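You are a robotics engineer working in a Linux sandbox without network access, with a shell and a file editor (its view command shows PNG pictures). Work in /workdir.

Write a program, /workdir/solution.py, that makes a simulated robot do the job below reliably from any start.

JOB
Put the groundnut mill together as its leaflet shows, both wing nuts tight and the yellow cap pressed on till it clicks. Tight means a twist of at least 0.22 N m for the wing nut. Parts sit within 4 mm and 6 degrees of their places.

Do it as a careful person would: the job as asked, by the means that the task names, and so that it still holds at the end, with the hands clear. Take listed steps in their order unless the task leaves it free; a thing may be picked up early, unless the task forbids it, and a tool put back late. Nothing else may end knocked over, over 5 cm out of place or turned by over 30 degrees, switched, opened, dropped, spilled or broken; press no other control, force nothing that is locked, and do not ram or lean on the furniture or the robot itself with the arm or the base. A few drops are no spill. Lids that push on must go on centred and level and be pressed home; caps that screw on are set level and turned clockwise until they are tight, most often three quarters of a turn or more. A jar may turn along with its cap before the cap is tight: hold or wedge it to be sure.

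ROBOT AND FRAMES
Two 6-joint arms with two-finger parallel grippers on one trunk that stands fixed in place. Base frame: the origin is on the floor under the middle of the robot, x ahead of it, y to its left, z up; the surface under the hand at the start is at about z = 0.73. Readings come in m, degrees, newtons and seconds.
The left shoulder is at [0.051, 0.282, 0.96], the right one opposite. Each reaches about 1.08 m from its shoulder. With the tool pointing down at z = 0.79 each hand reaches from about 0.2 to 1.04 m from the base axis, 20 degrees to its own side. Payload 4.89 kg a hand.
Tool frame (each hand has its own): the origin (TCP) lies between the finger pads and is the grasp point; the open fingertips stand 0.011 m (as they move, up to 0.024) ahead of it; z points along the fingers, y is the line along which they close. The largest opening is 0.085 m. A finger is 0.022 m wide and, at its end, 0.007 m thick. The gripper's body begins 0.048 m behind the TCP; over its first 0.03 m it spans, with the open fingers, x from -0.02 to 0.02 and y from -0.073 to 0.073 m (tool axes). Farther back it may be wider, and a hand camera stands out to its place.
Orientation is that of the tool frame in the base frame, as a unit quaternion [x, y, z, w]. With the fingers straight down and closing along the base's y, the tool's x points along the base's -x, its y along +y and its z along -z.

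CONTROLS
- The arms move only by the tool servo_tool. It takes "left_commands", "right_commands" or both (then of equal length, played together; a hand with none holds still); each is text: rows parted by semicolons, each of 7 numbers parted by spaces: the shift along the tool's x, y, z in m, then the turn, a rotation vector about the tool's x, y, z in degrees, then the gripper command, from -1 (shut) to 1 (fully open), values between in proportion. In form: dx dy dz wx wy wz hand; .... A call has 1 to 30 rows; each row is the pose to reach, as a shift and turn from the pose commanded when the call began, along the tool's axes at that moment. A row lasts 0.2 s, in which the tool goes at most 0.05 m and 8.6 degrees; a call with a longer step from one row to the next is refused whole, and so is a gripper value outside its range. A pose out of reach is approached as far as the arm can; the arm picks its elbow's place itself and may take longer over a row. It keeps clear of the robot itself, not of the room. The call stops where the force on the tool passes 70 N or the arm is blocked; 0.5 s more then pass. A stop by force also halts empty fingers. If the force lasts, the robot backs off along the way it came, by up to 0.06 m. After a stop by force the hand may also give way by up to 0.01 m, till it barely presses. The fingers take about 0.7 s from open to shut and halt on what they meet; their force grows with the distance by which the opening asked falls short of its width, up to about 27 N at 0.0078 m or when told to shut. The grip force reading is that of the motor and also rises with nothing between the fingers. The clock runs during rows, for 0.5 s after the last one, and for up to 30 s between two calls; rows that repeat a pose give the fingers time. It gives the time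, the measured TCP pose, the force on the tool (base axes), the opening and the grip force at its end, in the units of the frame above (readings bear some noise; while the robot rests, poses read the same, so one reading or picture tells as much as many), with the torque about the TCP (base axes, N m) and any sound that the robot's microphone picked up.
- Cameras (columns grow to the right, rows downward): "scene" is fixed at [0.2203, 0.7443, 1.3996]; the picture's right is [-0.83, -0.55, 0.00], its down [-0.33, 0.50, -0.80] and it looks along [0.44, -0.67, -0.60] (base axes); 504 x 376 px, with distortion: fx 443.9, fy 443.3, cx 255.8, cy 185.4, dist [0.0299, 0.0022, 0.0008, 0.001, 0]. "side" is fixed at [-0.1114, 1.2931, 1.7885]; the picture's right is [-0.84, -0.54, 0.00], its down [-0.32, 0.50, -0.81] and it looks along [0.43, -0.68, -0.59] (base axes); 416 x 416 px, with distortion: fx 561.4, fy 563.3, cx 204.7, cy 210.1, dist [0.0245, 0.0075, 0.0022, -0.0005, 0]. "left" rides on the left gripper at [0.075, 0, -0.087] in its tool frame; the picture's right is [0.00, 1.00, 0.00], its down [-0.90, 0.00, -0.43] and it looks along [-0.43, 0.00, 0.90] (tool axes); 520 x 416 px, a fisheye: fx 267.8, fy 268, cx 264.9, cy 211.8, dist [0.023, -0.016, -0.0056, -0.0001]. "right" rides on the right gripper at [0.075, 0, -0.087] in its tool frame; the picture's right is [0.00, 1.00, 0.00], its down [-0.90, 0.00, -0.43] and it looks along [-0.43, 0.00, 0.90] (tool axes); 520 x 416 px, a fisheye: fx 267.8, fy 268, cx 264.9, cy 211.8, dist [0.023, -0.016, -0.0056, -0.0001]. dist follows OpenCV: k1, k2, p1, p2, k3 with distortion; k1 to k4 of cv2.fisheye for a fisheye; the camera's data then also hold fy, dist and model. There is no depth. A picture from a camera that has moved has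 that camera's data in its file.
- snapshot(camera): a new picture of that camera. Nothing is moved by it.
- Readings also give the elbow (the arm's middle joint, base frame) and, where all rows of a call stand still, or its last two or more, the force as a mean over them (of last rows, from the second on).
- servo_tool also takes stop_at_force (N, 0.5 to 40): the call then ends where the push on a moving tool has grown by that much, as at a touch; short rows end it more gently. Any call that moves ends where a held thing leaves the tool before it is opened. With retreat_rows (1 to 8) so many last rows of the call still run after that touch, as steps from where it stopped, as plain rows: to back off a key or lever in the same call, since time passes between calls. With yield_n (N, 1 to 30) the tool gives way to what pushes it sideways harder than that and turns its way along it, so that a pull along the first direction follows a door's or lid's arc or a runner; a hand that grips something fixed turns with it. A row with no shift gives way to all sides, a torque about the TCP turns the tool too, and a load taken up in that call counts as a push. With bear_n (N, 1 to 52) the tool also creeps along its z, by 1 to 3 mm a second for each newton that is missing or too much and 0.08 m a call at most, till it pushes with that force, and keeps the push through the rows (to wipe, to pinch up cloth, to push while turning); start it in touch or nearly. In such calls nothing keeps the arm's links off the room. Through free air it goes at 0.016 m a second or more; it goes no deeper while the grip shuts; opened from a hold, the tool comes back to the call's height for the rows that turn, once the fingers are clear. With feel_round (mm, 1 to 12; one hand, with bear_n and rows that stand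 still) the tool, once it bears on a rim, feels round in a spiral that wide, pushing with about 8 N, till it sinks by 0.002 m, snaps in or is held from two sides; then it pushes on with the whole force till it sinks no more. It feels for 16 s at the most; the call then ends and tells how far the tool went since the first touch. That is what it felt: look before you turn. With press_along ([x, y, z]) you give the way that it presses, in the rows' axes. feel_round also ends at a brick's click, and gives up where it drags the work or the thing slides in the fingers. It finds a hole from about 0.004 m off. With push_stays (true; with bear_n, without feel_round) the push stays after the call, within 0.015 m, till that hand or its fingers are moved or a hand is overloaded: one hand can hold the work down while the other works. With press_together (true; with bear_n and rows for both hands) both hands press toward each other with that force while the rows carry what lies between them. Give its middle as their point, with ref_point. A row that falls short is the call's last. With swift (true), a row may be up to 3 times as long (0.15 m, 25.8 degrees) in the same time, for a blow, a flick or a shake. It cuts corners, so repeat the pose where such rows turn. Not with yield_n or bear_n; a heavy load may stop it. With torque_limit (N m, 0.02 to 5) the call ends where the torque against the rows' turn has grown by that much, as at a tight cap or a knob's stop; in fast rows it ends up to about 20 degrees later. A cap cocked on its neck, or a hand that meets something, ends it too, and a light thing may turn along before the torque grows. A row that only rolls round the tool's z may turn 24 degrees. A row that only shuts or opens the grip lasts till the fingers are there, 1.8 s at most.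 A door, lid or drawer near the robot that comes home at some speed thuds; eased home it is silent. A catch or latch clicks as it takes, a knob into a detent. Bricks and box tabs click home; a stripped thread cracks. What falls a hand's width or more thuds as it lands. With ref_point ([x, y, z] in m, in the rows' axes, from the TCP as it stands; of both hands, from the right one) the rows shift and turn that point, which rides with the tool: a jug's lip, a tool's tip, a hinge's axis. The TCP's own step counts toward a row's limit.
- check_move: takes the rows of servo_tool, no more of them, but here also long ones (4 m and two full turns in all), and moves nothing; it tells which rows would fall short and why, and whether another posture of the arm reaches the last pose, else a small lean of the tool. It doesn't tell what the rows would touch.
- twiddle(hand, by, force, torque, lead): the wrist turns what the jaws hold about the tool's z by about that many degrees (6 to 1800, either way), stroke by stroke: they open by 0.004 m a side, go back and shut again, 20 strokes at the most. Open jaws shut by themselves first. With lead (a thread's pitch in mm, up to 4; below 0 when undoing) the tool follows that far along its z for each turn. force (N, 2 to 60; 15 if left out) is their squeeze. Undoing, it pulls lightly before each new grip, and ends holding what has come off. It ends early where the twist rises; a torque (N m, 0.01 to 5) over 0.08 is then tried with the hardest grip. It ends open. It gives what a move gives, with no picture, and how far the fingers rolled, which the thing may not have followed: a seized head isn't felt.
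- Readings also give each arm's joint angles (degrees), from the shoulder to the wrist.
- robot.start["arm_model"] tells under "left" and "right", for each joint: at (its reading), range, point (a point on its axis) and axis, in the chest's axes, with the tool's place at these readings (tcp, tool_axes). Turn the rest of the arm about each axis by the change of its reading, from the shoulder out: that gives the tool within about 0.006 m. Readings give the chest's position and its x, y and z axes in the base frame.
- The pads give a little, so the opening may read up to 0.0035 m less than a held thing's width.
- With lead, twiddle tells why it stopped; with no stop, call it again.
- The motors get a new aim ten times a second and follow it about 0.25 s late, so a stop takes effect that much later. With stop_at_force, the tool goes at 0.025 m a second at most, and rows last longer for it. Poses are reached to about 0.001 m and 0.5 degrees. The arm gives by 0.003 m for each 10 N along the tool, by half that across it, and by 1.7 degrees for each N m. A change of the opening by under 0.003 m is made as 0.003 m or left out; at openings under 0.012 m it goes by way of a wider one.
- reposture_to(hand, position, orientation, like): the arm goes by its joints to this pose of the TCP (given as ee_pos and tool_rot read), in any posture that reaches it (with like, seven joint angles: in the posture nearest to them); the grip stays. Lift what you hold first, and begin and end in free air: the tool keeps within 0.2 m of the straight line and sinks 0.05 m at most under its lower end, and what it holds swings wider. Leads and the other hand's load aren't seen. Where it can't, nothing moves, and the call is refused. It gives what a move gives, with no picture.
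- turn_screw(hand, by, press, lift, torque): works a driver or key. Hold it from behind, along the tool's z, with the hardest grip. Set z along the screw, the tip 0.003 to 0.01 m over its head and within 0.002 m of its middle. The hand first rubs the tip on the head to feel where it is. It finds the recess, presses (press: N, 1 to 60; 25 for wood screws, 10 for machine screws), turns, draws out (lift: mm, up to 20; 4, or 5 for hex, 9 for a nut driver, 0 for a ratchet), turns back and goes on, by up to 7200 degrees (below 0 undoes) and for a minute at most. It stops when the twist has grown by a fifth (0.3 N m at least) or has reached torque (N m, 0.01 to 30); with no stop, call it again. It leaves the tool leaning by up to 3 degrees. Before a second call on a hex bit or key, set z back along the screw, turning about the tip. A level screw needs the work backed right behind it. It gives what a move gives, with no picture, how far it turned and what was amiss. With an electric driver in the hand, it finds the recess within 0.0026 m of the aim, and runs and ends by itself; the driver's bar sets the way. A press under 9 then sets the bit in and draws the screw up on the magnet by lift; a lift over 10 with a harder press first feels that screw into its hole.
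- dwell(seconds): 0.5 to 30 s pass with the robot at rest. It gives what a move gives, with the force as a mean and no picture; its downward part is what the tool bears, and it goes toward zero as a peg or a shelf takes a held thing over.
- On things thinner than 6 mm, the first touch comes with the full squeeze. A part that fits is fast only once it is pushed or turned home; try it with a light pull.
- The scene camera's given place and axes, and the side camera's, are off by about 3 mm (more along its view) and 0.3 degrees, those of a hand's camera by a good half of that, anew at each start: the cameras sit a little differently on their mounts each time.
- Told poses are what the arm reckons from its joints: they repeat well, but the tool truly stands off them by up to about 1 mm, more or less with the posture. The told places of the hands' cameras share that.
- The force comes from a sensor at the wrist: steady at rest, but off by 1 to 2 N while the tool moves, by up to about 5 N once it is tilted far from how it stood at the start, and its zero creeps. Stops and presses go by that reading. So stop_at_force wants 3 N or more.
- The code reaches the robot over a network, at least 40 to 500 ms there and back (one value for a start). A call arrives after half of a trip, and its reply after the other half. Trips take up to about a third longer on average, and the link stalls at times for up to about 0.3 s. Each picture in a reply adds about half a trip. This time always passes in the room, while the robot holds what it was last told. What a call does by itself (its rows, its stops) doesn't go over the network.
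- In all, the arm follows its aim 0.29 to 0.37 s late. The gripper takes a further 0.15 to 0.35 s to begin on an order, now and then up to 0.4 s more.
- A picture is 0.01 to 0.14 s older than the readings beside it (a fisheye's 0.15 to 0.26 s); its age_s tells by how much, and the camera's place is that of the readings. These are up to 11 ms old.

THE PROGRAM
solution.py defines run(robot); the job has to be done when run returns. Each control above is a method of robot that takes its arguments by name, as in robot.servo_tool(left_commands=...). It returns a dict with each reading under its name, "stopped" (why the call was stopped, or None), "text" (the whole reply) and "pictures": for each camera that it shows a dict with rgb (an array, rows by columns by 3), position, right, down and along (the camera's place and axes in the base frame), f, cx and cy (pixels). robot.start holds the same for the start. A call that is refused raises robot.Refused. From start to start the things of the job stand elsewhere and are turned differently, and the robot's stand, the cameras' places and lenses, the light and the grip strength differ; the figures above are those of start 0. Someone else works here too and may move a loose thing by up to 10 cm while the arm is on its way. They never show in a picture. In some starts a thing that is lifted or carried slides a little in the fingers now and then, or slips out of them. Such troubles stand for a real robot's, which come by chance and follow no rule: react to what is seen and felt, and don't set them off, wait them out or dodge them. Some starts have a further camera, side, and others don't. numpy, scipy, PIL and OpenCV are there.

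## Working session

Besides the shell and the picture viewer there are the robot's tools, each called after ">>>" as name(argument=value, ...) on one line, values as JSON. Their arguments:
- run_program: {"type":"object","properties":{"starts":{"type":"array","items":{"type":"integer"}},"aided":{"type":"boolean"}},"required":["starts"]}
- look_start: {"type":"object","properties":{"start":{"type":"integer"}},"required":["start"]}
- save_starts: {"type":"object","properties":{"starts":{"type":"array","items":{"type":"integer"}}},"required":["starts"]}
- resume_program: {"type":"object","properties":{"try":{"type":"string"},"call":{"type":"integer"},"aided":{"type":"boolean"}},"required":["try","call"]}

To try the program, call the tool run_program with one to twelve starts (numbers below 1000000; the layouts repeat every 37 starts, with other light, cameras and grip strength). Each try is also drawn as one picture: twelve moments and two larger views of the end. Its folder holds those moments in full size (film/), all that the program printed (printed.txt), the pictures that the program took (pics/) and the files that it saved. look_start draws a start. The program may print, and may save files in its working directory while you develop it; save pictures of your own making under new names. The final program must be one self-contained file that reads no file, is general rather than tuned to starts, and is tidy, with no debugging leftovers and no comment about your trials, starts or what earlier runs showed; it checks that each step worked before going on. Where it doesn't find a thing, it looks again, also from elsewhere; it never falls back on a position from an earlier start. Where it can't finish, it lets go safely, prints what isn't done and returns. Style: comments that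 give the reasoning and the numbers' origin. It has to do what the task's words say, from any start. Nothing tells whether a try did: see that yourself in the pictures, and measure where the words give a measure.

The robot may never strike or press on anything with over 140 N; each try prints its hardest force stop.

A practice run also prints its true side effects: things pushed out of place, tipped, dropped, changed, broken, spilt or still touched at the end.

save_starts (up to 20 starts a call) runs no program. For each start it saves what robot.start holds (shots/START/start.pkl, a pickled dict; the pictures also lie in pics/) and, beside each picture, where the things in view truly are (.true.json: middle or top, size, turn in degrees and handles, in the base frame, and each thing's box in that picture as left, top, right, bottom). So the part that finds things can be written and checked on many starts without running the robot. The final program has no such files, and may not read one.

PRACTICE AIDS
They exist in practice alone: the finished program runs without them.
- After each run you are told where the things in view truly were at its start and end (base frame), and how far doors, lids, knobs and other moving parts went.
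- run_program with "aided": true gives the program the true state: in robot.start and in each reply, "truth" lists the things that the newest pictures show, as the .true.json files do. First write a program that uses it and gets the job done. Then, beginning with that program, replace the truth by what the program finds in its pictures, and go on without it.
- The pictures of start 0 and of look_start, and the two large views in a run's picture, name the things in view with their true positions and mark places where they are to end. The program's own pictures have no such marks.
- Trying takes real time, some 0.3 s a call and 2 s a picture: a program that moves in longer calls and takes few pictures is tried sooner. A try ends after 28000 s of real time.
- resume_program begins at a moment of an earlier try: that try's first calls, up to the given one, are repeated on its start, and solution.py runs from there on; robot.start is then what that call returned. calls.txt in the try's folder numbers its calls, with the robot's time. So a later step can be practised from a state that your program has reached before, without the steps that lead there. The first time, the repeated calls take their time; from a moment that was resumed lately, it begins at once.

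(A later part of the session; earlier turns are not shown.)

```bash
cd /workdir && cat src/i_job.py src/y_debug.py
```

```text
# ----------------------------------------------------------------------------------------- the job

# Where the hands look over the table from: x, y, yaw and pitch. At this height they clear all that stands on it.
STATIONS = {'left': [(0.64, 0.50, 0, 0), (0.78, 0.48, 0, 15), (0.72, 0.38, 80, 0), (0.76, 0.20, 0, 15), (0.72, 0.14, -80, 0),
                     (0.62, 0.18, 0, 0)],
            'right': [(0.64, -0.12, 0, 0), (0.78, -0.15, 0, 15), (0.72, 0.0, 80, 0), (0.70, -0.13, -80, 0)]}
STATION_HEIGHT = 1.05
LARGEST_FIRST = [PLATE, BRIDGE, PAN, HOPPER, BURR, CRANK, WORM, SPINDLE, BUSH, CAP, NUT, SPACER]
SEEN = 0.22  # least share of a part's edges that the pictures show where the part really is
TIGHT_NUT = 0.34  # N m; the task asks for 0.22, and the wrist's reading is good to about 0.04


class Job:
    def __init__(self, robot):
        self.arms = [Arm(robot, 'left'), Arm(robot, 'right')]
        self.todo = list(SEATS)
        self.mill, self.loose, self.holder = [], [], []  # the mill begins with its base
        self.surfaces = np.empty((0, 3))  # of all other things
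        self.area = None  # where the parts lay at first, which is certain to be table
        self.fallen, self.mirages = set(), []
        self.active = self.studied_by = self.taken_from = None
        self.calibrated = set()
        self.surveys = self.setbacks = 0
        self.random = np.random.default_rng(0)

    @property
    def parts(self):
        return self.mill + self.loose + self.holder

    def mounted(self, kind):
        return next(p for p in self.mill if p.kind is kind)

    def relief(self, *without, also=()):
        return Relief(self.surfaces, *[p.skin for p in self.parts if p not in without], *also)

    def park(self, arm):
        pose = shift(0.45, 0.5 * arm.side, 1.08) @ DOWN
        if length((arm.pose - pose)[:3, 3]) > 0.01:
            arm.travel(pose, self.relief())

    def use(self, arm):
        """Only one arm works at a time; the other waits out of its way."""
        if arm is not self.active:
            self.park(next(other for other in self.arms if other is not arm))
            self.active = arm

    # Seeing

    def survey(self):
        """Finds the mill, the loose parts and everything else on the table; each time from other places."""
        views, relief = [], self.relief()
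        offset = self.random.uniform(-0.03, 0.03, 2) * (self.surveys > 0)
        self.surveys += 1
        for arm in sorted(self.arms, key=lambda a: a is not self.active):
            self.use(arm)
            arm.asked = OPEN
            for x, y, yaw, pitch in STATIONS[arm.name]:
                pose = shift(*offset + (x, y), STATION_HEIGHT) @ turn(UP, yaw) @ turn(Y, -pitch) @ DOWN
                arm.travel(pose, relief)
                views.append(arm.look())
                arm.follow([shift(x=0.04) @ pose], BRISK)
                views.append(arm.look())
        note('survey', views=views)  #dbg
        surfaces, views = map_surfaces(views), views[::2]
        self.find_mill(views, surfaces)
        self.find_loose(views, surfaces)
        # The parts' models are more exact than the stereo points on them, which scatter by some millimetres.
        near_parts = Relief(*[p.skin for p in self.parts]).height(surfaces, ROOMY)
        surfaces = surfaces[(near_parts < TABLE + 0.001) | (surfaces[:, 2] > near_parts + 0.03)]
        self.surfaces = np.vstack([surfaces + 0.004 * way for way in (X, -X, Y, -Y)])
        if self.area is None:
            self.area = Delaunay([p.middle[:2] for p in self.parts])
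        self.studied_by = None
        note('found', job=self)  #dbg

    def find_mill(self, views, surfaces):
        if self.mill and self.refit_mill(best_views(self.mill[0], views, 4), 0.003):
            return
        found = find_parts([BASE], views, [], surfaces)
        if not found:
            raise Retry('the base is not to be seen')
        if not self.mill:
            self.mill = found
            calibrate(found + find_parts([PLATE, BRIDGE, HOPPER, BURR], views, found, surfaces), views)
        else:
            self.move_mill(min((found[0].pose @ turn(UP, a) for a in (0, 180)), key=lambda T: -T[:3, 0] @ self.mill[0].pose[:3, 0]))

    def find_loose(self, views, surfaces):
        wanted = sorted((seat.kind for seat in self.todo), key=LARGEST_FIRST.index)
        self.loose = find_parts(wanted, views, self.mill, surfaces, self.fallen, self.mirages)
        for spindle in self.loose:
            if spindle.kind is SPINDLE and is_upright(spindle):
                tries = [Part(HOLDER, shift(*spindle.pose[:2, 3], TABLE) @ turn(UP, yaw)) for yaw in range(0, 90, 10)]
                near = best_views(tries[0], views, 4)
                self.holder = [max(tries, key=lambda holder: fit(holder, near, (0, 0, 0, 0, 0, 4), neighbours(holder, self.loose)))]

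    def move_mill(self, base_pose):
        move = base_pose @ inverse(self.mill[0].pose)
        for part in self.mill:
            part.pose = move @ part.pose

    def refit_mill(self, views, play, others=()):
        base = Part(BASE, self.mill[0].pose)
        support = fit(base, views, (play, play, 0, 0, 0, 400 * play), [*self.mill[1:], *others])
        note('mill', part=base, views=views, support=support, before=self.mill[0].pose)  #dbg
        if support > SEEN:
            self.move_mill(base.pose)
        return support > SEEN

    def study_mill(self, arm):
        """Measures the mill from opposite sides, so that what the camera's mount is off by cancels out."""
        self.use(arm)
        arm.asked = OPEN
        rolls = np.array((85, -95) if arm in self.calibrated else (135, 45, -45, -135)) * np.copysign(1, arm.posture(arm.pose)[2])
        top = max(p.skin[:, 2].max() for p in self.mill)
        arm.travel(arm.aimed((*self.mill[0].pose[:2, 3], top + 0.045), rolls[0]), self.relief())
        views = [arm.look()]
        for step in -np.diff(rolls):
            arm.roll(step)
            views.append(arm.look())
        self.studied_by = None
        if not self.refit_mill(views, 0.002):
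            raise Retry('the base is not where it was')
        if arm not in self.calibrated:
            base = Part(BASE, self.mill[0].pose)
            calibrate([base], views, self.mill[1:])
            note('calibrated', part=base, views=views, error=arm.mount_error)  #dbg
            self.move_mill(base.pose)
            self.calibrated.add(arm)
        # The bush and the spindle have play, and the spindle turns.
        for part in self.mill[-1:] + [p for p in self.mill[:-1] if p.kind is SPINDLE]:
            if part.kind in (BUSH, SPINDLE) and (part is self.mill[-1] or CRANK not in [p.kind for p in self.mill]):
                before = part.pose
                support = self.refit(part, views, (0.0007, 0.0007, 0, 0, 0, 6 * (part.kind is SPINDLE)))
                note('axis', part=part, views=views, support=support, before=before)  #dbg
        self.studied_by = arm
        return views

    def refit(self, part, views, play, frame=None):
        """Fits a known part anew, if the views show it; a hexagon is tried at three turns."""
        others = neighbours(part, self.parts, 0.2)
        tries = [Part(part.kind, part.pose @ turn(UP, a)) for a in ((0, 20, -20) if part.kind.period == 60 and play[5] else (0,))]
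        support, pose = max(((fit(p, views, play, others, frame), p.pose) for p in tries), key=lambda f: f[0])
        if support > SEEN:
            part.pose = pose
        return support

    def refit_load(self, arm, view):
        """Finds where the held part sits in the fingers: it can slide along the pads and swing between them."""
        part = Part(arm.load.kind, arm.pose @ arm.load.pose)
        frame = arm.pose @ shift(z=fingertip(arm.opening) - 0.005)
        play = (0.0015, 0.0004, 0.001, 2.0 if part.kind is HOPPER else 0.5, 2.0, 1.0 * (part.kind.period > 60))
        before = part.pose
        support = fit(part, [view], play, self.mill, frame)
        note('load', part=part, views=[view], support=support, before=before, arm=arm)  #dbg
        if support < SEEN:
            raise Retry(f'the {part.kind.name} has shifted in the fingers')
        arm.load.pose = inverse(arm.pose) @ part.pose

    # Handling

    def grips(self, part, rough=False, also=()):
        """Grips on a part. The working arm is preferred; after setbacks chance has a say, so that they do not repeat."""
        if any(burdens(other, part) for other in neighbours(part, self.loose, 0.15)):
            return []
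        return [grip._replace(cost=grip.cost + 0.7 * (grip.arm is not self.active) + self.setbacks * self.random.random() / 2)
                for grip in find_grips(self.arms, part, self.relief(part, also=also), rough)]

    def take(self, part, planner):
        """Plans, looks at the part from just over the grip, plans again if it lies otherwise, and takes it.

        Returns the plan, or None if there is none.
        """
        for _ in range(5):
            plan = planner(part)
            if plan is None:
                return None
            grip, arm = plan.grip, plan.grip.arm
            note('plan', plan=plan, part=part)  #dbg
            if self.studied_by is not arm and plan.goal[2, 3] > TABLE + 0.01 or arm not in self.calibrated:
                self.study_mill(arm)
                continue
            self.use(arm)
            arm.asked = grip.opening
            arm.travel(raised(grip.pose, grip.hover), self.relief())
            before, view = part.pose, arm.look()
            support = self.refit(part, [view], rest_play(part, 0.002), rest_frame(part))
            note('hover', part=part, views=[view], support=support, before=before)  #dbg
            if support <= SEEN:
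                self.mirages.append(part)
                raise Retry(f'the {part.kind.name} is not where it was')
            moved = part.pose @ inverse(before)
            if length(apply(moved, part.middle) - part.middle) < 0.003 and Rotation.from_matrix(moved[:3, :3]).magnitude() < 0.06:
                break
        else:
            raise Retry(f'the {part.kind.name} cannot be made out')
        arm.settle(raised(moved @ grip.pose, grip.hover))
        if arm.touch(grip.hover, SLOW, 5) and arm.pose[2, 3] > (moved @ grip.pose)[2, 3] + 0.003:
            raise Retry(f'the fingers came down on something at the {part.kind.name}')
        arm.set_fingers(0.0)
        if abs(arm.opening - grip.width) > 0.004 or arm.opening < 0.0015:
            arm.set_fingers(grip.opening)
            raise Retry(f'the fingers did not get the {part.kind.name}')
        if part in self.loose:
            self.loose.remove(part)
            # The fingers centre the part between them.
            self.taken_from = moved @ grip.pose @ grip.held.pose
            arm.load = Part(part.kind, inverse(arm.pose) @ self.taken_from)
            arm.load.pose[1, 3] = grip.held.pose[1, 3]
            note('gripped', arm=arm, views=[arm.look()], part=Part(part.kind, arm.pose @ arm.load.pose))  #dbg
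        return plan

    def let_go(self, arm, opening):
        """Opens the fingers and lifts them clear. Returns the part, at the pose at which it was let go."""
        part, arm.load = Part(arm.load.kind, arm.pose @ arm.load.pose), None
        arm.set_fingers(opening)
        arm.follow([raised(arm.pose, 0.025)], 2 * SLOW)
        return part

    def put_down(self, arm, goal):
        arm.travel(raised(goal, 0.015) @ inverse(arm.load.pose), self.relief())
        arm.touch(0.03)
        part = self.let_go(arm, min(round(arm.opening + 0.014, 3), OPEN))
        if lean(part.pose) > 12:
            self.fallen.add(part.kind)
            return self.survey()
        part.pose = shift(*goal[:3, 3]) @ turn(UP, heading(goal[:3, 0]))
        self.loose.append(part)

    def stage(self, part, keep_free=()):
        """Moves a part to a free spot within easy reach, upright. Returns whether it could."""
        plan = self.take(part, lambda p: plan_staging(self.grips(p, rough=True), p, self.relief(p, also=keep_free), self.area))
        if plan:
            self.put_down(plan.grip.arm, plan.goal)
        return plan is not None

    def make_room(self, part):
        """Moves the neighbour that keeps the hands from a part."""
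        def blame(other):
            frees = bool(find_grips(self.arms, part, self.relief(part, other), rough=True))
            return not burdens(other, part), not frees, part.distance(other.skin).min()

        for other in sorted(neighbours(part, self.loose, 0.18), key=blame):
            if other.kind is not SPINDLE and self.stage(other, [part.skin + 0.05 * way for way in (X, -X, Y, -Y)]):
                return
        raise Retry(f'there is no way to take the {part.kind.name}')

    def bring_mill_near(self):
        base = self.mill[0]
        posts = base.skin[base.skin[:, 2] > TABLE + 0.05]

        def slide():
            grips = find_grips(self.arms, base, self.relief(base, also=[posts]))
            return plan_slide(self.arms, grips, base, self.relief(*self.mill, *self.loose), self.loose)

        if slide() is None:
            return self.make_room(base)
        _, swept, in_the_way = slide()
        if in_the_way:
            if not self.stage(in_the_way[0], [swept]):
                self.make_room(in_the_way[0])
            return
        plan = self.take(base, lambda _: (slide() or [None])[0])
        if plan:
            arm, start = plan.grip.arm, plan.grip.arm.pose
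            arm.follow([plan.goal @ inverse(base.pose) @ start], SLOW)
            arm.set_fingers(plan.grip.opening)
            self.move_mill(shift(*(arm.pose - start)[:2, 3]) @ base.pose)
            self.study_mill(arm)

    # Assembling

    def seat_pose(self, seat, near=None):
        """The seat's pose; with near, at that one of its turns which is nearest to that pose."""
        pose = self.mill[0].pose @ shift(seat.x, 0, seat.z)
        if seat.kind in (SPINDLE, BURR, WORM, CRANK, CAP):
            guide = self.mounted(BUSH if seat.kind is SPINDLE else SPINDLE).pose
            pose[:2, 3] = guide[:2, 3]
            if seat.kind is not SPINDLE:
                pose = pose @ turn(UP, wrap(heading(guide[:3, 0]) - heading(pose[:3, 0]), 60))
        if near is None:
            return pose
        off = heading(near[:3, 0]) - heading(pose[:3, 0])
        period = 60 if seat.kind is CRANK else 0 if seat.kind is NUT else seat.kind.period
        return pose @ turn(UP, off - wrap(off, period) if period else off)

    def seating_plan(self, part, seat):
        # The crank goes on along the bridge, as the leaflet shows it.
        step = 180 if seat.kind is CRANK else 15 if seat.kind is NUT else seat.kind.period or 15
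        goals = [self.seat_pose(seat) @ turn(UP, yaw) for yaw in range(0, 360, step)]
        return plan_seating(self.grips(part), seat, goals, self.relief(part))

    def lower(self, arm, seat, goal, rise):
        """Lowers the held part by touch, and returns whether it got past all its entries."""
        def foot():
            return (arm.pose @ arm.load.pose)[2, 3] - TABLE

        end = seat.z + (rise if rise > 0.0015 else -0.004)
        # Each leg begins by making up for what the last one strayed.
        for z in [*[entry + 0.004 for entry in seat.entries[1:]], end]:
            if arm.follow([raised(goal, z - seat.z) @ inverse(arm.load.pose)], CREEP, stop_at_force=4):
                break
        through = max(seat.z + rise, seat.entries[-1] - 0.02) + 0.003
        twists = (0, 15, -30, 45) if seat.kind in (BURR, WORM, CRANK) else (0, 0.8, -1.6) if seat.kind in (PLATE, BRIDGE) else (0, 0)
        for twist in twists:
            note('lowered', foot=foot(), through=through, arm=arm)  #dbg
            if foot() < through:
                return True
            if twist:
                axis = shift(*(arm.pose @ arm.load.pose)[:3, 3])
                arm.follow([raised(arm.pose, 0.003), raised(axis @ turn(UP, twist) @ inverse(axis) @ arm.pose, 0.003)], STEADY)
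                if not arm.touch(foot() - end):
                    continue
            if foot() >= through:
                arm.press(8, 3, feel_round=4)
                if foot() > end + 0.001:
                    arm.touch(foot() - end)
        note('lowered', foot=foot(), through=through, arm=arm)  #dbg
        return foot() < through

    def insert(self, seat, plan):
        arm, above = plan.grip.arm, seat.entries[0] + 0.008 - seat.z
        for _ in range(3):
            arm.travel(raised(self.seat_pose(seat, plan.goal), above) @ inverse(arm.load.pose), self.relief())
            view = arm.look()
            self.refit_load(arm, view)
            base = Part(BASE, self.mill[0].pose)
            support = fit(base, [view], (0.001, 0.001, 0, 0, 0, 0.3), [*self.mill[1:], Part(seat.kind, arm.pose @ arm.load.pose)])
            note('target', part=base, views=[view], support=support, before=self.mill[0].pose)  #dbg
            goal = self.seat_pose(seat, plan.goal)
            arm.settle(raised(goal, above) @ inverse(arm.load.pose))
            if self.lower(arm, seat, goal, plan.rise):
                return
        raise Retry(f'the {seat.kind.name} does not go in')

    def screw(self, arm):
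        """Runs the held wing nut down in half turns, then tightens it in small steps against the wrist's reading."""
        part, arm.load = Part(NUT, arm.pose @ arm.load.pose), None
        start, tips = arm.pose, arm.pose[2, 3] - THREAD + 0.0005
        pitch, turned, zero = 0.0013, 0.0, arm.twist

        def regrip():
            """Half a turn back the wings stand as before."""
            arm.set_fingers(0.048)
            arm.roll(-180, sink=arm.pose[2, 3] - tips if turned > 500 else 0.0)
            arm.set_fingers(0.0)
            if abs(arm.opening - HOLDS[NUT].width) > 0.004:
                raise Retry('the fingers lost the wing nut')

        while turned < 3600:
            before = arm.posture(arm.pose)[2]
            if before < -15:
                regrip()
                continue
            # It is pressed lightly until the thread has caught, and turned more slowly toward the end.
            options = {'bear_n': 4} if turned < 500 else {}
            stroke = min(180, before + 160)
            stopped = arm.roll(stroke, 22 if turned < 1500 else 9, pitch * stroke / 360, torque_limit=0.12, **options)
            turned += before - arm.posture(arm.pose)[2]
            note('stroke', arm=arm, turned=turned, zero=zero)  #dbg
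            if stopped and abs(arm.twist - zero) > 0.08:
                break
        for _ in range(60):
            if abs(arm.twist - zero) > TIGHT_NUT:
                break
            if arm.posture(arm.pose)[2] < -MOST_ROLL + 4:
                regrip()
            arm.roll(3)
            note('inch', arm=arm, zero=zero)  #dbg
        else:
            raise Retry('the wing nut does not get tight')
        arm.load = Part(NUT, inverse(arm.pose) @ raised(arm.pose @ inverse(start) @ part.pose, 0))

    def press_cap(self, arm, cap):
        """Presses the cap home with the shut fingertips; its catch takes about 14 N."""
        arm.set_fingers(0.0)
        over = arm.aimed((*cap.pose[:2, 3], cap.pose[2, 3] + CAP.height + fingertip(0) + 0.006), arm.posture(arm.pose)[2])
        arm.travel(over, self.relief())
        arm.touch(0.015)
        for force in (24, 34):
            arm.press(force, 10)
            clicked = arm.heard
            note('pressed', arm=arm, clicked=clicked, top=arm.pose[2, 3] - fingertip(0) - TABLE)  #dbg
            if clicked:
                break
        arm.follow([raised(arm.pose, 0.03)], STEADY)

    def mount(self, seat):
        """One move toward filling the seat: mounts its part, or brings that where it can be mounted from."""
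        def urgency(part):
            others = [p for p in self.loose if p.kind is not part.kind]
            return not any(burdens(part, p) for p in neighbours(part, others, 0.15)), min([1, *[p.distance(part.skin).min() for p in others]])

        candidates = sorted((p for p in self.loose if p.kind is seat.kind), key=urgency)
        if not candidates:
            self.fallen.add(seat.kind)
            self.mirages = self.mirages[-1:]
            raise Retry(f'the {seat.kind.name} is not to be seen')
        for part in candidates:
            plan = self.take(part, lambda p: self.seating_plan(p, seat))
            if plan:
                break
        else:
            if not any(self.stage(part) for part in candidates):
                self.make_room(candidates[0])
            return
        arm = plan.grip.arm
        self.insert(seat, plan)
        if seat.kind is NUT:
            self.screw(arm)
        part = self.let_go(arm, 0.048 if seat.kind is NUT else plan.grip.opening)
        part.pose = raised(self.seat_pose(seat, part.pose), -THREAD * (seat.kind is NUT))
        self.mill.append(part)
        self.todo.remove(seat)
        self.setbacks = 0
        if seat.kind is CAP:
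            self.press_cap(arm, part)
        views = self.study_mill(arm)
        seen = Part(part.kind, part.pose)
        support = fit(seen, views, (0.001, 0.001, 0.002, 0, 0, 10 * (part.kind.period > 60)), self.mill[:-1])
        note('seated', part=seen, views=views, support=support, before=part.pose)  #dbg

    def recover(self):
        """Frees the hands, and has a new look at everything."""
        for arm in self.arms:
            if arm.load:
                self.put_down(arm, self.taken_from)
        self.survey()

    def run(self):
        step = self.survey
        for _ in range(120):
            try:
                step()
                if not self.todo:
                    return
                if len(self.mill) == 1 and not is_in_reach(self.arms, self.mill[0].pose):
                    step = self.bring_mill_near
                else:
                    step = functools.partial(self.mount, self.todo[0])
            except Retry as trouble:
                print(f'Trying again: {trouble}.')
                note('retry', why=str(trouble))  #dbg
                if isinstance(trouble, Slipped):
                    self.fallen.add(trouble.kind)
                self.setbacks += 1
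                if self.setbacks > 5:
                    raise GiveUp(trouble)
                step = self.recover
        raise GiveUp('it takes too many moves')


def run(robot):
    job = Job(robot)
    try:
        job.run()
        print('The mill is together.')
    except GiveUp as why:
        print(f'Not done, because {why}. Still to mount:', ', '.join(seat.kind.name for seat in job.todo))
    for arm in job.arms:
        job.park(arm)


# ---- development only
import pickle, time, traceback
np.set_printoptions(precision=4, suppress=True, linewidth=250)
LOG = open('log.txt', 'w')
DBG = dict(t=0.0, n=0, truth=[], records=[], calls=0)
NAMES = {'base': 'mill base', 'pan': 'paste pan', 'bush': 'spindle bush', 'spindle': 'mill spindle', 'burr': 'grinding burr', 'worm': 'feed worm',
         'spacer': 'post spacer', 'plate': 'grinding plate', 'hopper': 'mill hopper', 'bridge': 'mill bridge', 'wing nut': 'wing nut',
         'crank': 'mill crank', 'cap': 'spindle cap'}


def log(*a):
    print('%6.1f' % DBG['t'], *a, file=LOG, flush=True)


def note_call(arm, steps, options, reply):
    DBG['t'] = reply['time_s']; DBG['calls'] += 1
    extra = [l[:150] for l in reply['text'].split('\n') if not l.startswith(('left_', 'right_', 'chest', 'time_s', 'left joints', 'right joints', 'stops so far'))]
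    extra = ['F' if 'as much as was asked' in e else e for e in extra]
    log('   .', DBG['calls'] + DBG['n'], arm.name[0], len(steps), arm.pose[:3, 3], 'roll %.1f tilt %.1f' % (arm.posture(arm.pose)[2], 180 - lean(arm.pose)), 'w %.4f' % arm.opening,
        'F', reply[arm.name + '_force'], 'tw %.2f' % arm.twist, list(options), extra or '')


def note_view(arm, reply):
    view = View(reply['pictures'][arm.name], arm)
    DBG['n'] += 1
    view.id, view.truth = DBG['n'], reply.get('truth') or []
    pic = dict(reply['pictures'][arm.name]); pic['rgb'] = cv2.imencode('.png', pic['rgb'])[1]
    pickle.dump(dict(pic=pic, arm=arm.name, pose=arm.pose, opening=arm.opening, error=arm.mount_error, truth=view.truth), open('v%03d.pkl' % view.id, 'wb'))
    return view


def versus(part, views):
    c = [t for v in views for t in v.truth if t['name'] == NAMES.get(part.kind.name)]
    if not c:
        return ''
    t = min(c, key=lambda t: length(part.middle - t['centre']))
    yaw = ' yaw %.1f' % wrap(heading(part.pose[:3, 0]) - t['yaw'], part.kind.period) if part.kind.period else ''
    return 'ERR %s%s tilt %s/%.1f' % (((part.middle - t['centre']) * 1000).round(1), yaw, t['tilt'], lean(part.pose))


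def note(tag, **k):
    part, views, msg = k.get('part'), k.get('views', []), ''
    if part is not None:
        msg += '%s %s' % (part.kind.name, part.middle)
    if 'support' in k:
        msg += ' sup %.2f' % k['support']
    if 'before' in k:
        d = part.middle - Part(part.kind, k['before']).middle
        if 'arm' in k:
            d = d @ k['arm'].pose[:3, :3]
        R = part.pose[:3, :3] @ k['before'][:3, :3].T
        msg += ' moved %s rot %s' % ((d * 1000).round(1), (Rotation.from_matrix(R).as_rotvec(degrees=True) @ (k['arm'].pose[:3, :3] if 'arm' in k else np.eye(3))).round(1))
    if part is not None and views:
        msg += ' ' + versus(part, views)
    if tag == 'plan':
        p = k['plan']; g = p.grip; T = p.goal @ inverse(g.held.pose)
        msg += ' %s cost %.1f/%.1f tilt %.0f->%.0f roll %.0f->%.0f rise %.3f goal %s' % (g.arm.name, g.cost, p.cost, 180 - lean(g.pose), 180 - lean(T), g.arm.posture(g.pose)[2], g.arm.posture(T)[2], p.rise, p.goal[:3, 3])
    if tag == 'survey':
        DBG['survey'] = views
    if tag == 'found':
        job = k['job']
        for p in job.parts:
            msg += '\n          %s %s lean %.0f %s' % (p.kind.name, p.middle, lean(p.pose), versus(p, DBG['survey']))
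        DBG['job'] = job
    for key in ('why', 'foot', 'through', 'turned', 'zero', 'clicked', 'top'):
        if key in k:
            msg += ' %s %s' % (key, round(k[key], 4) if isinstance(k[key], float) else k[key])
    if 'error' in k:
        msg += ' mount %s %s' % ((k['error'][:3, 3] * 1000).round(2), Rotation.from_matrix(k['error'][:3, :3]).as_rotvec(degrees=True).round(2))
    log(tag.upper(), msg, [v.id for v in views][:4] or '', 'cpu %.0f' % time.process_time())
    job = DBG.get('job')
    DBG['records'].append(dict(tag=tag, t=DBG['t'], views=[v.id for v in views], part=part and (part.kind.name, part.pose), before=k.get('before'), support=k.get('support'),
                               mill=job and [(p.kind.name, p.pose) for p in job.mill], loose=job and [(p.kind.name, p.pose) for p in job.loose + job.holder],
                               surfaces=job.surfaces.astype(np.float32) if tag == 'found' else None))


real_run = run


def run(robot):
    try:
        real_run(robot)
    except BaseException:
        log(traceback.format_exc())
        print(traceback.format_exc()[-600:])
    pickle.dump(DBG['records'], open('records.pkl', 'wb'))
```

```bash
cd /workdir && cat dev.py cam.py t_f.py t_det.py; ls runs; ls runs/024*; cat shots/0/pics/000_scene.true.json | head -c 5000
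```

```text
import sys,pickle,glob,time,json
def source(upto='x'):
    return ''.join(open(f).read() for f in sorted(glob.glob('/workdir/src/*.py')) if f.split('/')[-1][0]<=upto)
def note(*a,**k): pass
exec(compile(source(),'solution','exec'))
from cam import save,tile,load
np.set_printoptions(precision=4,suppress=True,linewidth=200)
KINDS={'mill base':BASE,'paste pan':PAN,'spindle bush':BUSH,'mill spindle':SPINDLE,'grinding burr':BURR,'feed worm':WORM,'post spacer':SPACER,'grinding plate':PLATE,'mill hopper':HOPPER,'mill bridge':BRIDGE,'wing nut':NUT,'mill crank':CRANK,'spindle cap':CAP}
def true_pose(t):
    k=KINDS[t['name']]; mid=(k.low+k.high)/2
    T=shift(*t['centre'])@turn(UP,t['yaw'])
    if t['tilt']>5: return T@turn(Y,t['tilt'])@shift(*-mid)
    T=T@shift(*-mid); T[2,3]=t['foot_top_z'][0]
    return T
def all_truth(ds):
    out={}
    for d in ds:
        for t in d['truth'] or []:
            if t['name'] in KINDS: out[(t['name'],tuple(t['centre']))]=t
    return list(out.values())
class FakeArm:
    def __init__(s,name):
        s.name=name; s.wood=np.array([165,125,108.]); s.opening=0.085; s.mount_error=np.eye(4)
        s.mount=np.eye(4); a=unit(np.array([-0.4305,0,0.9026])); s.mount[:3,:3]=np.c_[Y,np.cross(a,Y),a]; s.mount[:3,3]=[0.075,0,-0.0877]
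def survey_data(start,run='023'):
    ds=[load(f'{run}_start{start}/'[:-1]+'','s%02d'%k) if 0 else pickle.load(open(f'/workdir/runs/{run}_start{start}/s%02d.pkl'%k,'rb')) for k in range(16)]
    arms=[FakeArm('left'),FakeArm('right')]
    views=[]
    for k,d in enumerate(ds):
        a=arms[k//8]; a.pose=shift(*d['p']); a.pose[:3,:3]=Rotation.from_quat(d['q']).as_matrix(); views.append(View(d['pic'],a))
    return views,all_truth(ds),arms
STARTS=[1,2,3,5,6,8,15,16,18,25,29,36]
def draw(parts,view,focus=None,size=400,gamma=1,others=()):
    pts=[]
    for p in parts:
        e=Edges(p,[view],others); 
        if len(e.points): pts.append(view.project(e.points))
    if not pts: return np.zeros((size,size,3),np.uint8)
    uv=np.vstack(pts); c=(uv.min(0)+uv.max(0))/2; half=max((uv.max(0)-uv.min(0)).max()/2+6,12)
    s=size/(2*half); M=np.array([[s,0,size/2-s*c[0]],[0,s,size/2-s*c[1]]])
    im=cv2.warpAffine(view.rgb,M,(size,size),flags=cv2.INTER_CUBIC); im=(255*(im.clip(0,255)/255)**gamma).astype(np.uint8)
    for u in uv@M[:,:2].T+M[:,2]: cv2.circle(im,tuple(np.round(u).astype(int)),1,(0,255,0),-1)
    return np.ascontiguousarray(im[::-1,::-1])
ARMS={}
def view_of(run,n,error=None):
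    d=pickle.load(open(f'/workdir/runs/{run}/v%03d.pkl'%n,'rb')); pic=d['pic']; pic['rgb']=cv2.imdecode(pic['rgb'],1)
    a=ARMS.setdefault((run,d['arm']),FakeArm(d['arm'])); a.pose=d['pose']; a.opening=d['opening']
    if error!='keep': a.mount_error=d['error']
    v=View(pic,a); v.truth=d['truth']; v.id=n; return v
def records(run): return pickle.load(open(f'/workdir/runs/{run}/records.pkl','rb'))
BYNAME={k.name:k for k in [*KINDS.values(),HOLDER]}
def parts_of(l): return [Part(BYNAME[n],T) for n,T in l or []]
import numpy as np, cv2, pickle, glob
def project(pic,P):
    P=np.asarray(P,float); d=P-pic['position']
    x=d@pic['right']; y=d@pic['down']; z=d@pic['along']
    k=pic['dist']
    if pic['model']=='fisheye':
        r=np.hypot(x,y)+1e-12; t=np.arctan2(r,z); t2=t*t
        s=t*(1+t2*(k[0]+t2*(k[1]+t2*(k[2]+t2*k[3]))))/r
        return np.stack([pic['cx']+pic['f']*x*s,pic['cy']+pic['fy']*y*s],-1)
    x=x/z;y=y/z;r2=x*x+y*y;s=1+k[0]*r2+k[1]*r2*r2+k[4]*r2**3
    return np.stack([pic['cx']+pic['f']*(x*s+2*k[2]*x*y+k[3]*(r2+2*x*x)),pic['cy']+pic['fy']*(y*s+k[2]*(r2+2*y*y)+2*k[3]*x*y)],-1)
def ray(pic,uv):
    uv=np.asarray(uv,float);k=pic['dist']
    x=(uv[...,0]-pic['cx'])/pic['f'];y=(uv[...,1]-pic['cy'])/pic['fy']
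    rd=np.hypot(x,y)+1e-12;t=rd.copy()
    for _ in range(10):
        t2=t*t;t=rd/(1+t2*(k[0]+t2*(k[1]+t2*(k[2]+t2*k[3]))))
    s=np.sin(t)/rd
    return (x*s)[...,None]*pic['right']+(y*s)[...,None]*pic['down']+np.cos(t)[...,None]*pic['along']
def hit(pic,uv,z):
    d=ray(pic,uv);return pic['position']+d*((z-pic['position'][2])/d[...,2])[...,None]
def plane(pic,o,a,b,half,res):
    """image of plane through o; columns along a, rows along b"""
    hx,hy=(half,half) if np.isscalar(half) else half
    u=np.arange(-hx,hx+res/2,res);v=np.arange(-hy,hy+res/2,res)
    P=np.asarray(o)+u[None,:,None]*np.asarray(a,float)+v[:,None,None]*np.asarray(b,float)
    uv=project(pic,P).astype(np.float32)
    return cv2.remap(pic['rgb'],uv[...,0],uv[...,1],cv2.INTER_CUBIC)
def load(run,n):
    return pickle.load(open(glob.glob(f'/workdir/runs/{run}*/{n}.pkl')[0],'rb'))
def tri(obs):
    A=np.zeros((3,3));b=np.zeros(3)
    for pic,uv in obs:
        d=ray(pic,np.array(uv,float));M=np.eye(3)-np.outer(d,d);A+=M;b+=M@pic['position']
    return np.linalg.solve(A,b)
def save(n,im): cv2.imwrite(f'/workdir/v/{n}.png',np.ascontiguousarray(im[...,::-1]) if im.ndim==3 else im)
def grid(im,res,step=0.005,label=None):
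    im=np.ascontiguousarray(im).copy();h,w=im.shape[:2]
    n=int(w*res/2/step)
    for k in range(-n,n+1):
        x=int(round((w-1)/2+k*step/res));cv2.line(im,(x,0),(x,10 if k%2 else 18),(0,255,0),1);cv2.line(im,(x,h-1),(x,h-10),(0,255,0),1)
    n=int(h*res/2/step)
    for k in range(-n,n+1):
        y=int(round((h-1)/2+k*step/res));cv2.line(im,(0,y),(10 if k%2 else 18,y),(0,255,0),1)
    cv2.drawMarker(im,(w//2,h//2),(0,255,0),cv2.MARKER_CROSS,10,1)
    if label: cv2.putText(im,label,(22,36),0,0.6,(255,255,0),2)
    return im
def tile(ims,n):
    h=max(i.shape[0] for i in ims);w=max(i.shape[1] for i in ims)
    ims=[np.pad(i if i.ndim==3 else np.dstack([i]*3),((0,h-i.shape[0]),(0,w-i.shape[1]),(0,0))) for i in ims]
    while len(ims)%n: ims.append(np.zeros_like(ims[0]))
    return np.vstack([np.hstack(ims[i:i+n]) for i in range(0,len(ims),n)])
exec(open('/workdir/dev.py').read())
M=[]
for n in range(1,100,7):
    v=view_of('024_start39',n); M.append(inverse(v.hand.pose)@v.told)
for s in STARTS[:4]:
    views,_,_=survey_data(s); m=np.mean([inverse(v.hand.pose)@v.told for v in views],0); print(m[:3,3],m[:3,2])
MOUNT=np.mean(M,0); print(MOUNT[:3],np.std(M,0)[:3,3])
u,_,w=np.linalg.svd(MOUNT[:3,:3]); MOUNT[:3,:3]=u@w
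tip=fingertip(0.085)
SEG=np.array([[(0.011,0.0500,tip-0.034),(0.011,0.0500,tip-0.004)],[(0.011,0.0440,tip-0.034),(0.011,0.0440,tip-0.004)],
 [(0.0105,0.0440,tip),(0.0105,0.0490,tip)],[(0.011,0.045,tip-0.0375),(0.011,0.049,tip-0.0375)],
 [(0.006,0.0425,tip),(-0.006,0.0425,tip)],[(-0.011,0.0425,tip-0.007),(-0.011,0.0425,tip-0.028)]])
AX=[1,1,2,2,1,1]
N=[10,10,8,6,10,10]
class F:
    low=high=np.zeros(3)
    def __init__(s,idx): s.idx=idx
    def edges(s,eye):
        P=np.vstack([np.linspace(*SEG[i],N[i])*(1,m,1) for i in s.idx for m in (1,-1)]); D=np.vstack([np.tile(unit(SEG[i][1]-SEG[i][0])*(1,m,1),(N[i],1)) for i in s.idx for m in (1,-1)]); return P,D
    def hides(s,p,e): return np.zeros(len(p),bool)
V=[]
for s in range(37):
    st=pickle.load(open(f'shots/{s}/start.pkl','rb'))
    for n in ('left','right'):
        a=FakeArm(n); a.pose=camera_pose(st['pictures'][n])@inverse(MOUNT); V.append(View(st['pictures'][n],a)); V[-1].hand.kind=F([])
for it in range(4):
    offs=[];res=[[] for _ in SEG];sups=[]
    for v in V:
        p=Part(F(range(6)),v.hand.pose); sups.append(fit(p,[v],(0.002,0.002,0.002,0,0,0),frame=v.hand.pose)); offs.append((inverse(v.hand.pose)@p.pose)[:3,3])
        for i in range(6):
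            e=Edges(Part(F([i]),p.pose),[v]); o,w=e.peaks(); loc=apply(inverse(p.pose),e.points); sl=(e.slopes@p.pose[:3,:3])[:,AX[i]]*(np.sign(loc[:,1]) if AX[i]==1 else 1)
            res[i]+=list(zip(o/sl,w))
    offs=np.array(offs); print('mean',offs.mean(0)*1e3,'std',offs.std(0)*1e3,'sup',np.percentile(sups,[0,10,50]))
    for i in range(6):
        r=np.array(res[i]); r=r[r[:,1]>0.3]; d=np.median(r[:,0]); print('  ',i,len(r),'%.2f mad %.2f'%(d*1e3,1e3*np.median(abs(r[:,0]-d))),end=''); SEG[i,:,AX[i]]+=d
    print()
print(SEG-[0,0,0]); print(tip)
exec(open('/workdir/dev.py').read())
import collections
R=collections.defaultdict(list); ims=[]
ORDER=[BASE,PLATE,BRIDGE,PAN,HOPPER,BURR,CRANK,WORM,SPINDLE,BUSH,CAP,NUT,NUT]+[SPACER]*4
for s in STARTS:
    views,TR,arms=survey_data(s); t0=time.time()
    S=map_surfaces(views); views=views[::2]
    first=find_parts([BASE,PLATE,BRIDGE,HOPPER,BURR],views,[],S,())
    for _ in range(2): calibrate(first,views)
    parts=first+find_parts([k for k in ORDER if k not in [p.kind for p in first]],views,first,S,())
    msg=''
    for t in TR:
        c=[p for p in parts if p.kind is KINDS[t['name']]]
        p=min(c,key=lambda p:length(p.middle-t['centre'])) if c else None
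        if p is None or length(p.middle-t['centre'])>0.003 or t['tilt']>5: msg+=' | %s %s tilt %s: %s'%(t['name'],t['centre'],t['tilt'],p and (p.middle.round(3),round(lean(p.pose))))
    for p in parts: R[p.kind.name].append(p.score)
    print(s,'%.1f'%(time.time()-t0),len(parts),msg)
for k,v in R.items(): v=np.array(v); print(k,'min %.2f'%v[:,0].min(),'runner-up max %.2f'%(v[3::4] if k=='spacer' else v[1::2] if k=='wing nut' else v)[:,1].max(),end='; ')
003_start0
004_start0
005_start0
006_start0
007_start0
008_start0
009_start0
010_start0
011_start0
012_start0
013_start0
014_start111
014_start37
014_start74
015_start111
016_start111
017_start111
018_start111
019_start111
020_start111
021_start111
022_start111
023_start1
023_start15
023_start16
023_start18
023_start2
023_start25
023_start29
023_start3
023_start36
023_start5
023_start6
023_start8
024_start39
calls.txt
film
film.png
log.txt
pics
printed.txt
records.pkl
solution.py
v001.pkl
v002.pkl
v003.pkl
v004.pkl
v005.pkl
v006.pkl
v007.pkl
v008.pkl
v009.pkl
v010.pkl
v011.pkl
v012.pkl
v013.pkl
v014.pkl
v015.pkl
v016.pkl
v017.pkl
v018.pkl
v019.pkl
v020.pkl
v021.pkl
v022.pkl
v023.pkl
v024.pkl
v025.pkl
v026.pkl
v027.pkl
v028.pkl
v029.pkl
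v030.pkl
v031.pkl
v032.pkl
v033.pkl
v034.pkl
v035.pkl
v036.pkl
v037.pkl
v038.pkl
v039.pkl
v040.pkl
v041.pkl
v042.pkl
v043.pkl
v044.pkl
v045.pkl
v046.pkl
v047.pkl
v048.pkl
v049.pkl
v050.pkl
v051.pkl
v052.pkl
v053.pkl
v054.pkl
v055.pkl
v056.pkl
v057.pkl
v058.pkl
v059.pkl
v060.pkl
v061.pkl
v062.pkl
v063.pkl
v064.pkl
v065.pkl
v066.pkl
v067.pkl
v068.pkl
v069.pkl
v070.pkl
v071.pkl
v072.pkl
v073.pkl
v074.pkl
v075.pkl
v076.pkl
v077.pkl
v078.pkl
v079.pkl
v080.pkl
v081.pkl
v082.pkl
v083.pkl
v084.pkl
v085.pkl
v086.pkl
v087.pkl
v088.pkl
v089.pkl
v090.pkl
v091.pkl
v092.pkl
v093.pkl
v094.pkl
v095.pkl
v096.pkl
v097.pkl
v098.pkl
v099.pkl
v100.pkl
v101.pkl
v102.pkl
v103.pkl
v104.pkl
v105.pkl
v106.pkl
v107.pkl
v108.pkl
v109.pkl
v110.pkl
v111.pkl
v112.pkl
v113.pkl
v114.pkl
v115.pkl
v116.pkl
v117.pkl
v118.pkl
v119.pkl
v120.pkl
v121.pkl
v122.pkl
v123.pkl
v124.pkl
v125.pkl
v126.pkl
v127.pkl
v128.pkl
v129.pkl
v130.pkl
v131.pkl
v132.pkl
v133.pkl
v134.pkl
v135.pkl
v136.pkl
v137.pkl
v138.pkl
v139.pkl
v140.pkl
v141.pkl
v142.pkl
v143.pkl
v144.pkl
v145.pkl
v146.pkl
v147.pkl
v148.pkl
v149.pkl
v150.pkl
v151.pkl
v152.pkl
v153.pkl
v154.pkl
{"time_s": 0.0, "things": [{"name": "mill base", "centre": [0.756, 0.148, 0.823], "size": [0.175, 0.115, 0.187], "yaw": -89.0, "tilt": 0, "foot_top_z": [0.73, 0.917], "box": [160, 123, 246, 236]}, {"name": "paste pan", "centre": [0.822, 0.354, 0.747], "size": [0.101, 0.101, 0.034], "yaw": -29.0, "tilt": 0, "foot_top_z": [0.73, 0.764], "box": [88, 220, 142, 266]}, {"name": "spindle bush", "centre": [0.891, 0.162, 0.748], "size": [0.033, 0.031, 0.036], "yaw": 90.0, "tilt": 0, "foot_top_z": [0.73, 0.766], "box": [148, 174, 163, 192]}, {"name": "mill spindle", "centre": [0.81, -0.058, 0.843], "size": [0.026, 0.026, 0.202], "yaw": -95.0, "tilt": 0, "foot_top_z": [0.742, 0.943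], "box": [232, 83, 241, 147]}, {"name": "grinding burr", "centre": [0.559, 0.392, 0.737], "size": [0.057, 0.058, 0.015], "yaw": -104.0, "tilt": 0, "foot_top_z": [0.73, 0.745], "box": [188, 302, 222, 334]}, {"name": "feed worm", "centre": [0.512, 0.303, 0.75], "size": [0.025, 0.025, 0.04], "yaw": -180.0, "tilt": 0, "foot_top_z": [0.73, 0.77], "box": [249, 279, 263, 303]}, {"name": "post spacer", "centre": [0.504, -0.05, 0.762], "size": [0.018, 0.018, 0.064], "yaw": -5.0, "tilt": 0, "foot_top_z": [0.73, 0.794], "box": [337, 175, 348, 202]}, {"name": "post spacer", "centre": [0.775, -0.16, 0.762], "size": [0.018, 0.018, 0.064], "yaw": -173.0, "tilt": 0, "foot_top_z": [0.73, 0.794], "box": [265, 123, 272, 147]}, {"name": "post spacer", "centre": [0.915, -0.046, 0.762], "size": [0.018, 0.018, 0.064], "yaw": -109.0, "tilt": 0, "foot_top_z": [0.73, 0.794], "box": [199, 127, 207, 150]}, {"name": "post spacer", "centre": [0.707, -0.099, 0.762], "size": [0.018, 0.018, 0.064], "yaw": 104.0, "tilt": 0, "foot_top_z": [0.73, 0.794], "box": [274, 140, 282, 164]}, {"name": "grinding plate", "centre": [0.637, 0.149, 0.736], "size": [0.163, 0.071, 0.012], "yaw": -89.0, "tilt": 0, "foot_top_z": [0.73, 0.742], "box": [223, 202, 269, 248]}, {"name": "mill hopper", "centre": [0.668, 0.352, 0.76], "size": [0.089, 0.089, 0.06], "yaw": -89.0, "tilt": 0, "foot_top_z": [0.73, 0.79], "box": [146, 241, 195, 286]}, {"name": "mill bridge", "centre": [0.539, 0.077, 0.736], "size": [0.163, 0.032, 0.012], "yaw": 72.0, "tilt": 0, "foot_top_z": [0.73, 0.742], "box": [273, 204, 330, 241]}, {"name": "mill crank", "centre": [0.596, -0.092, 0.759], "size": [0.11, 0.026, 0.058], "yaw": 1.0, "tilt": 0, "foot_top_z": [0.73, 0.788], "box": [295, 152, 336, 186]}, {"name": "wing nut", "centre": [0.908, 0.077, 0.739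], "size": [0.04, 0.017, 0.018], "yaw": -84.0, "tilt": 0, "foot_top_z": [0.73, 0.748], "box": [170, 165, 178, 173]}, {"name": "wing nut", "centre": [0.521, -0.146, 0.739], "size": [0.04, 0.017, 0.018], "yaw": 160.0, "tilt": 0, "foot_top_z": [0.73, 0.748], "box": [345, 168, 358, 179]}]}
```

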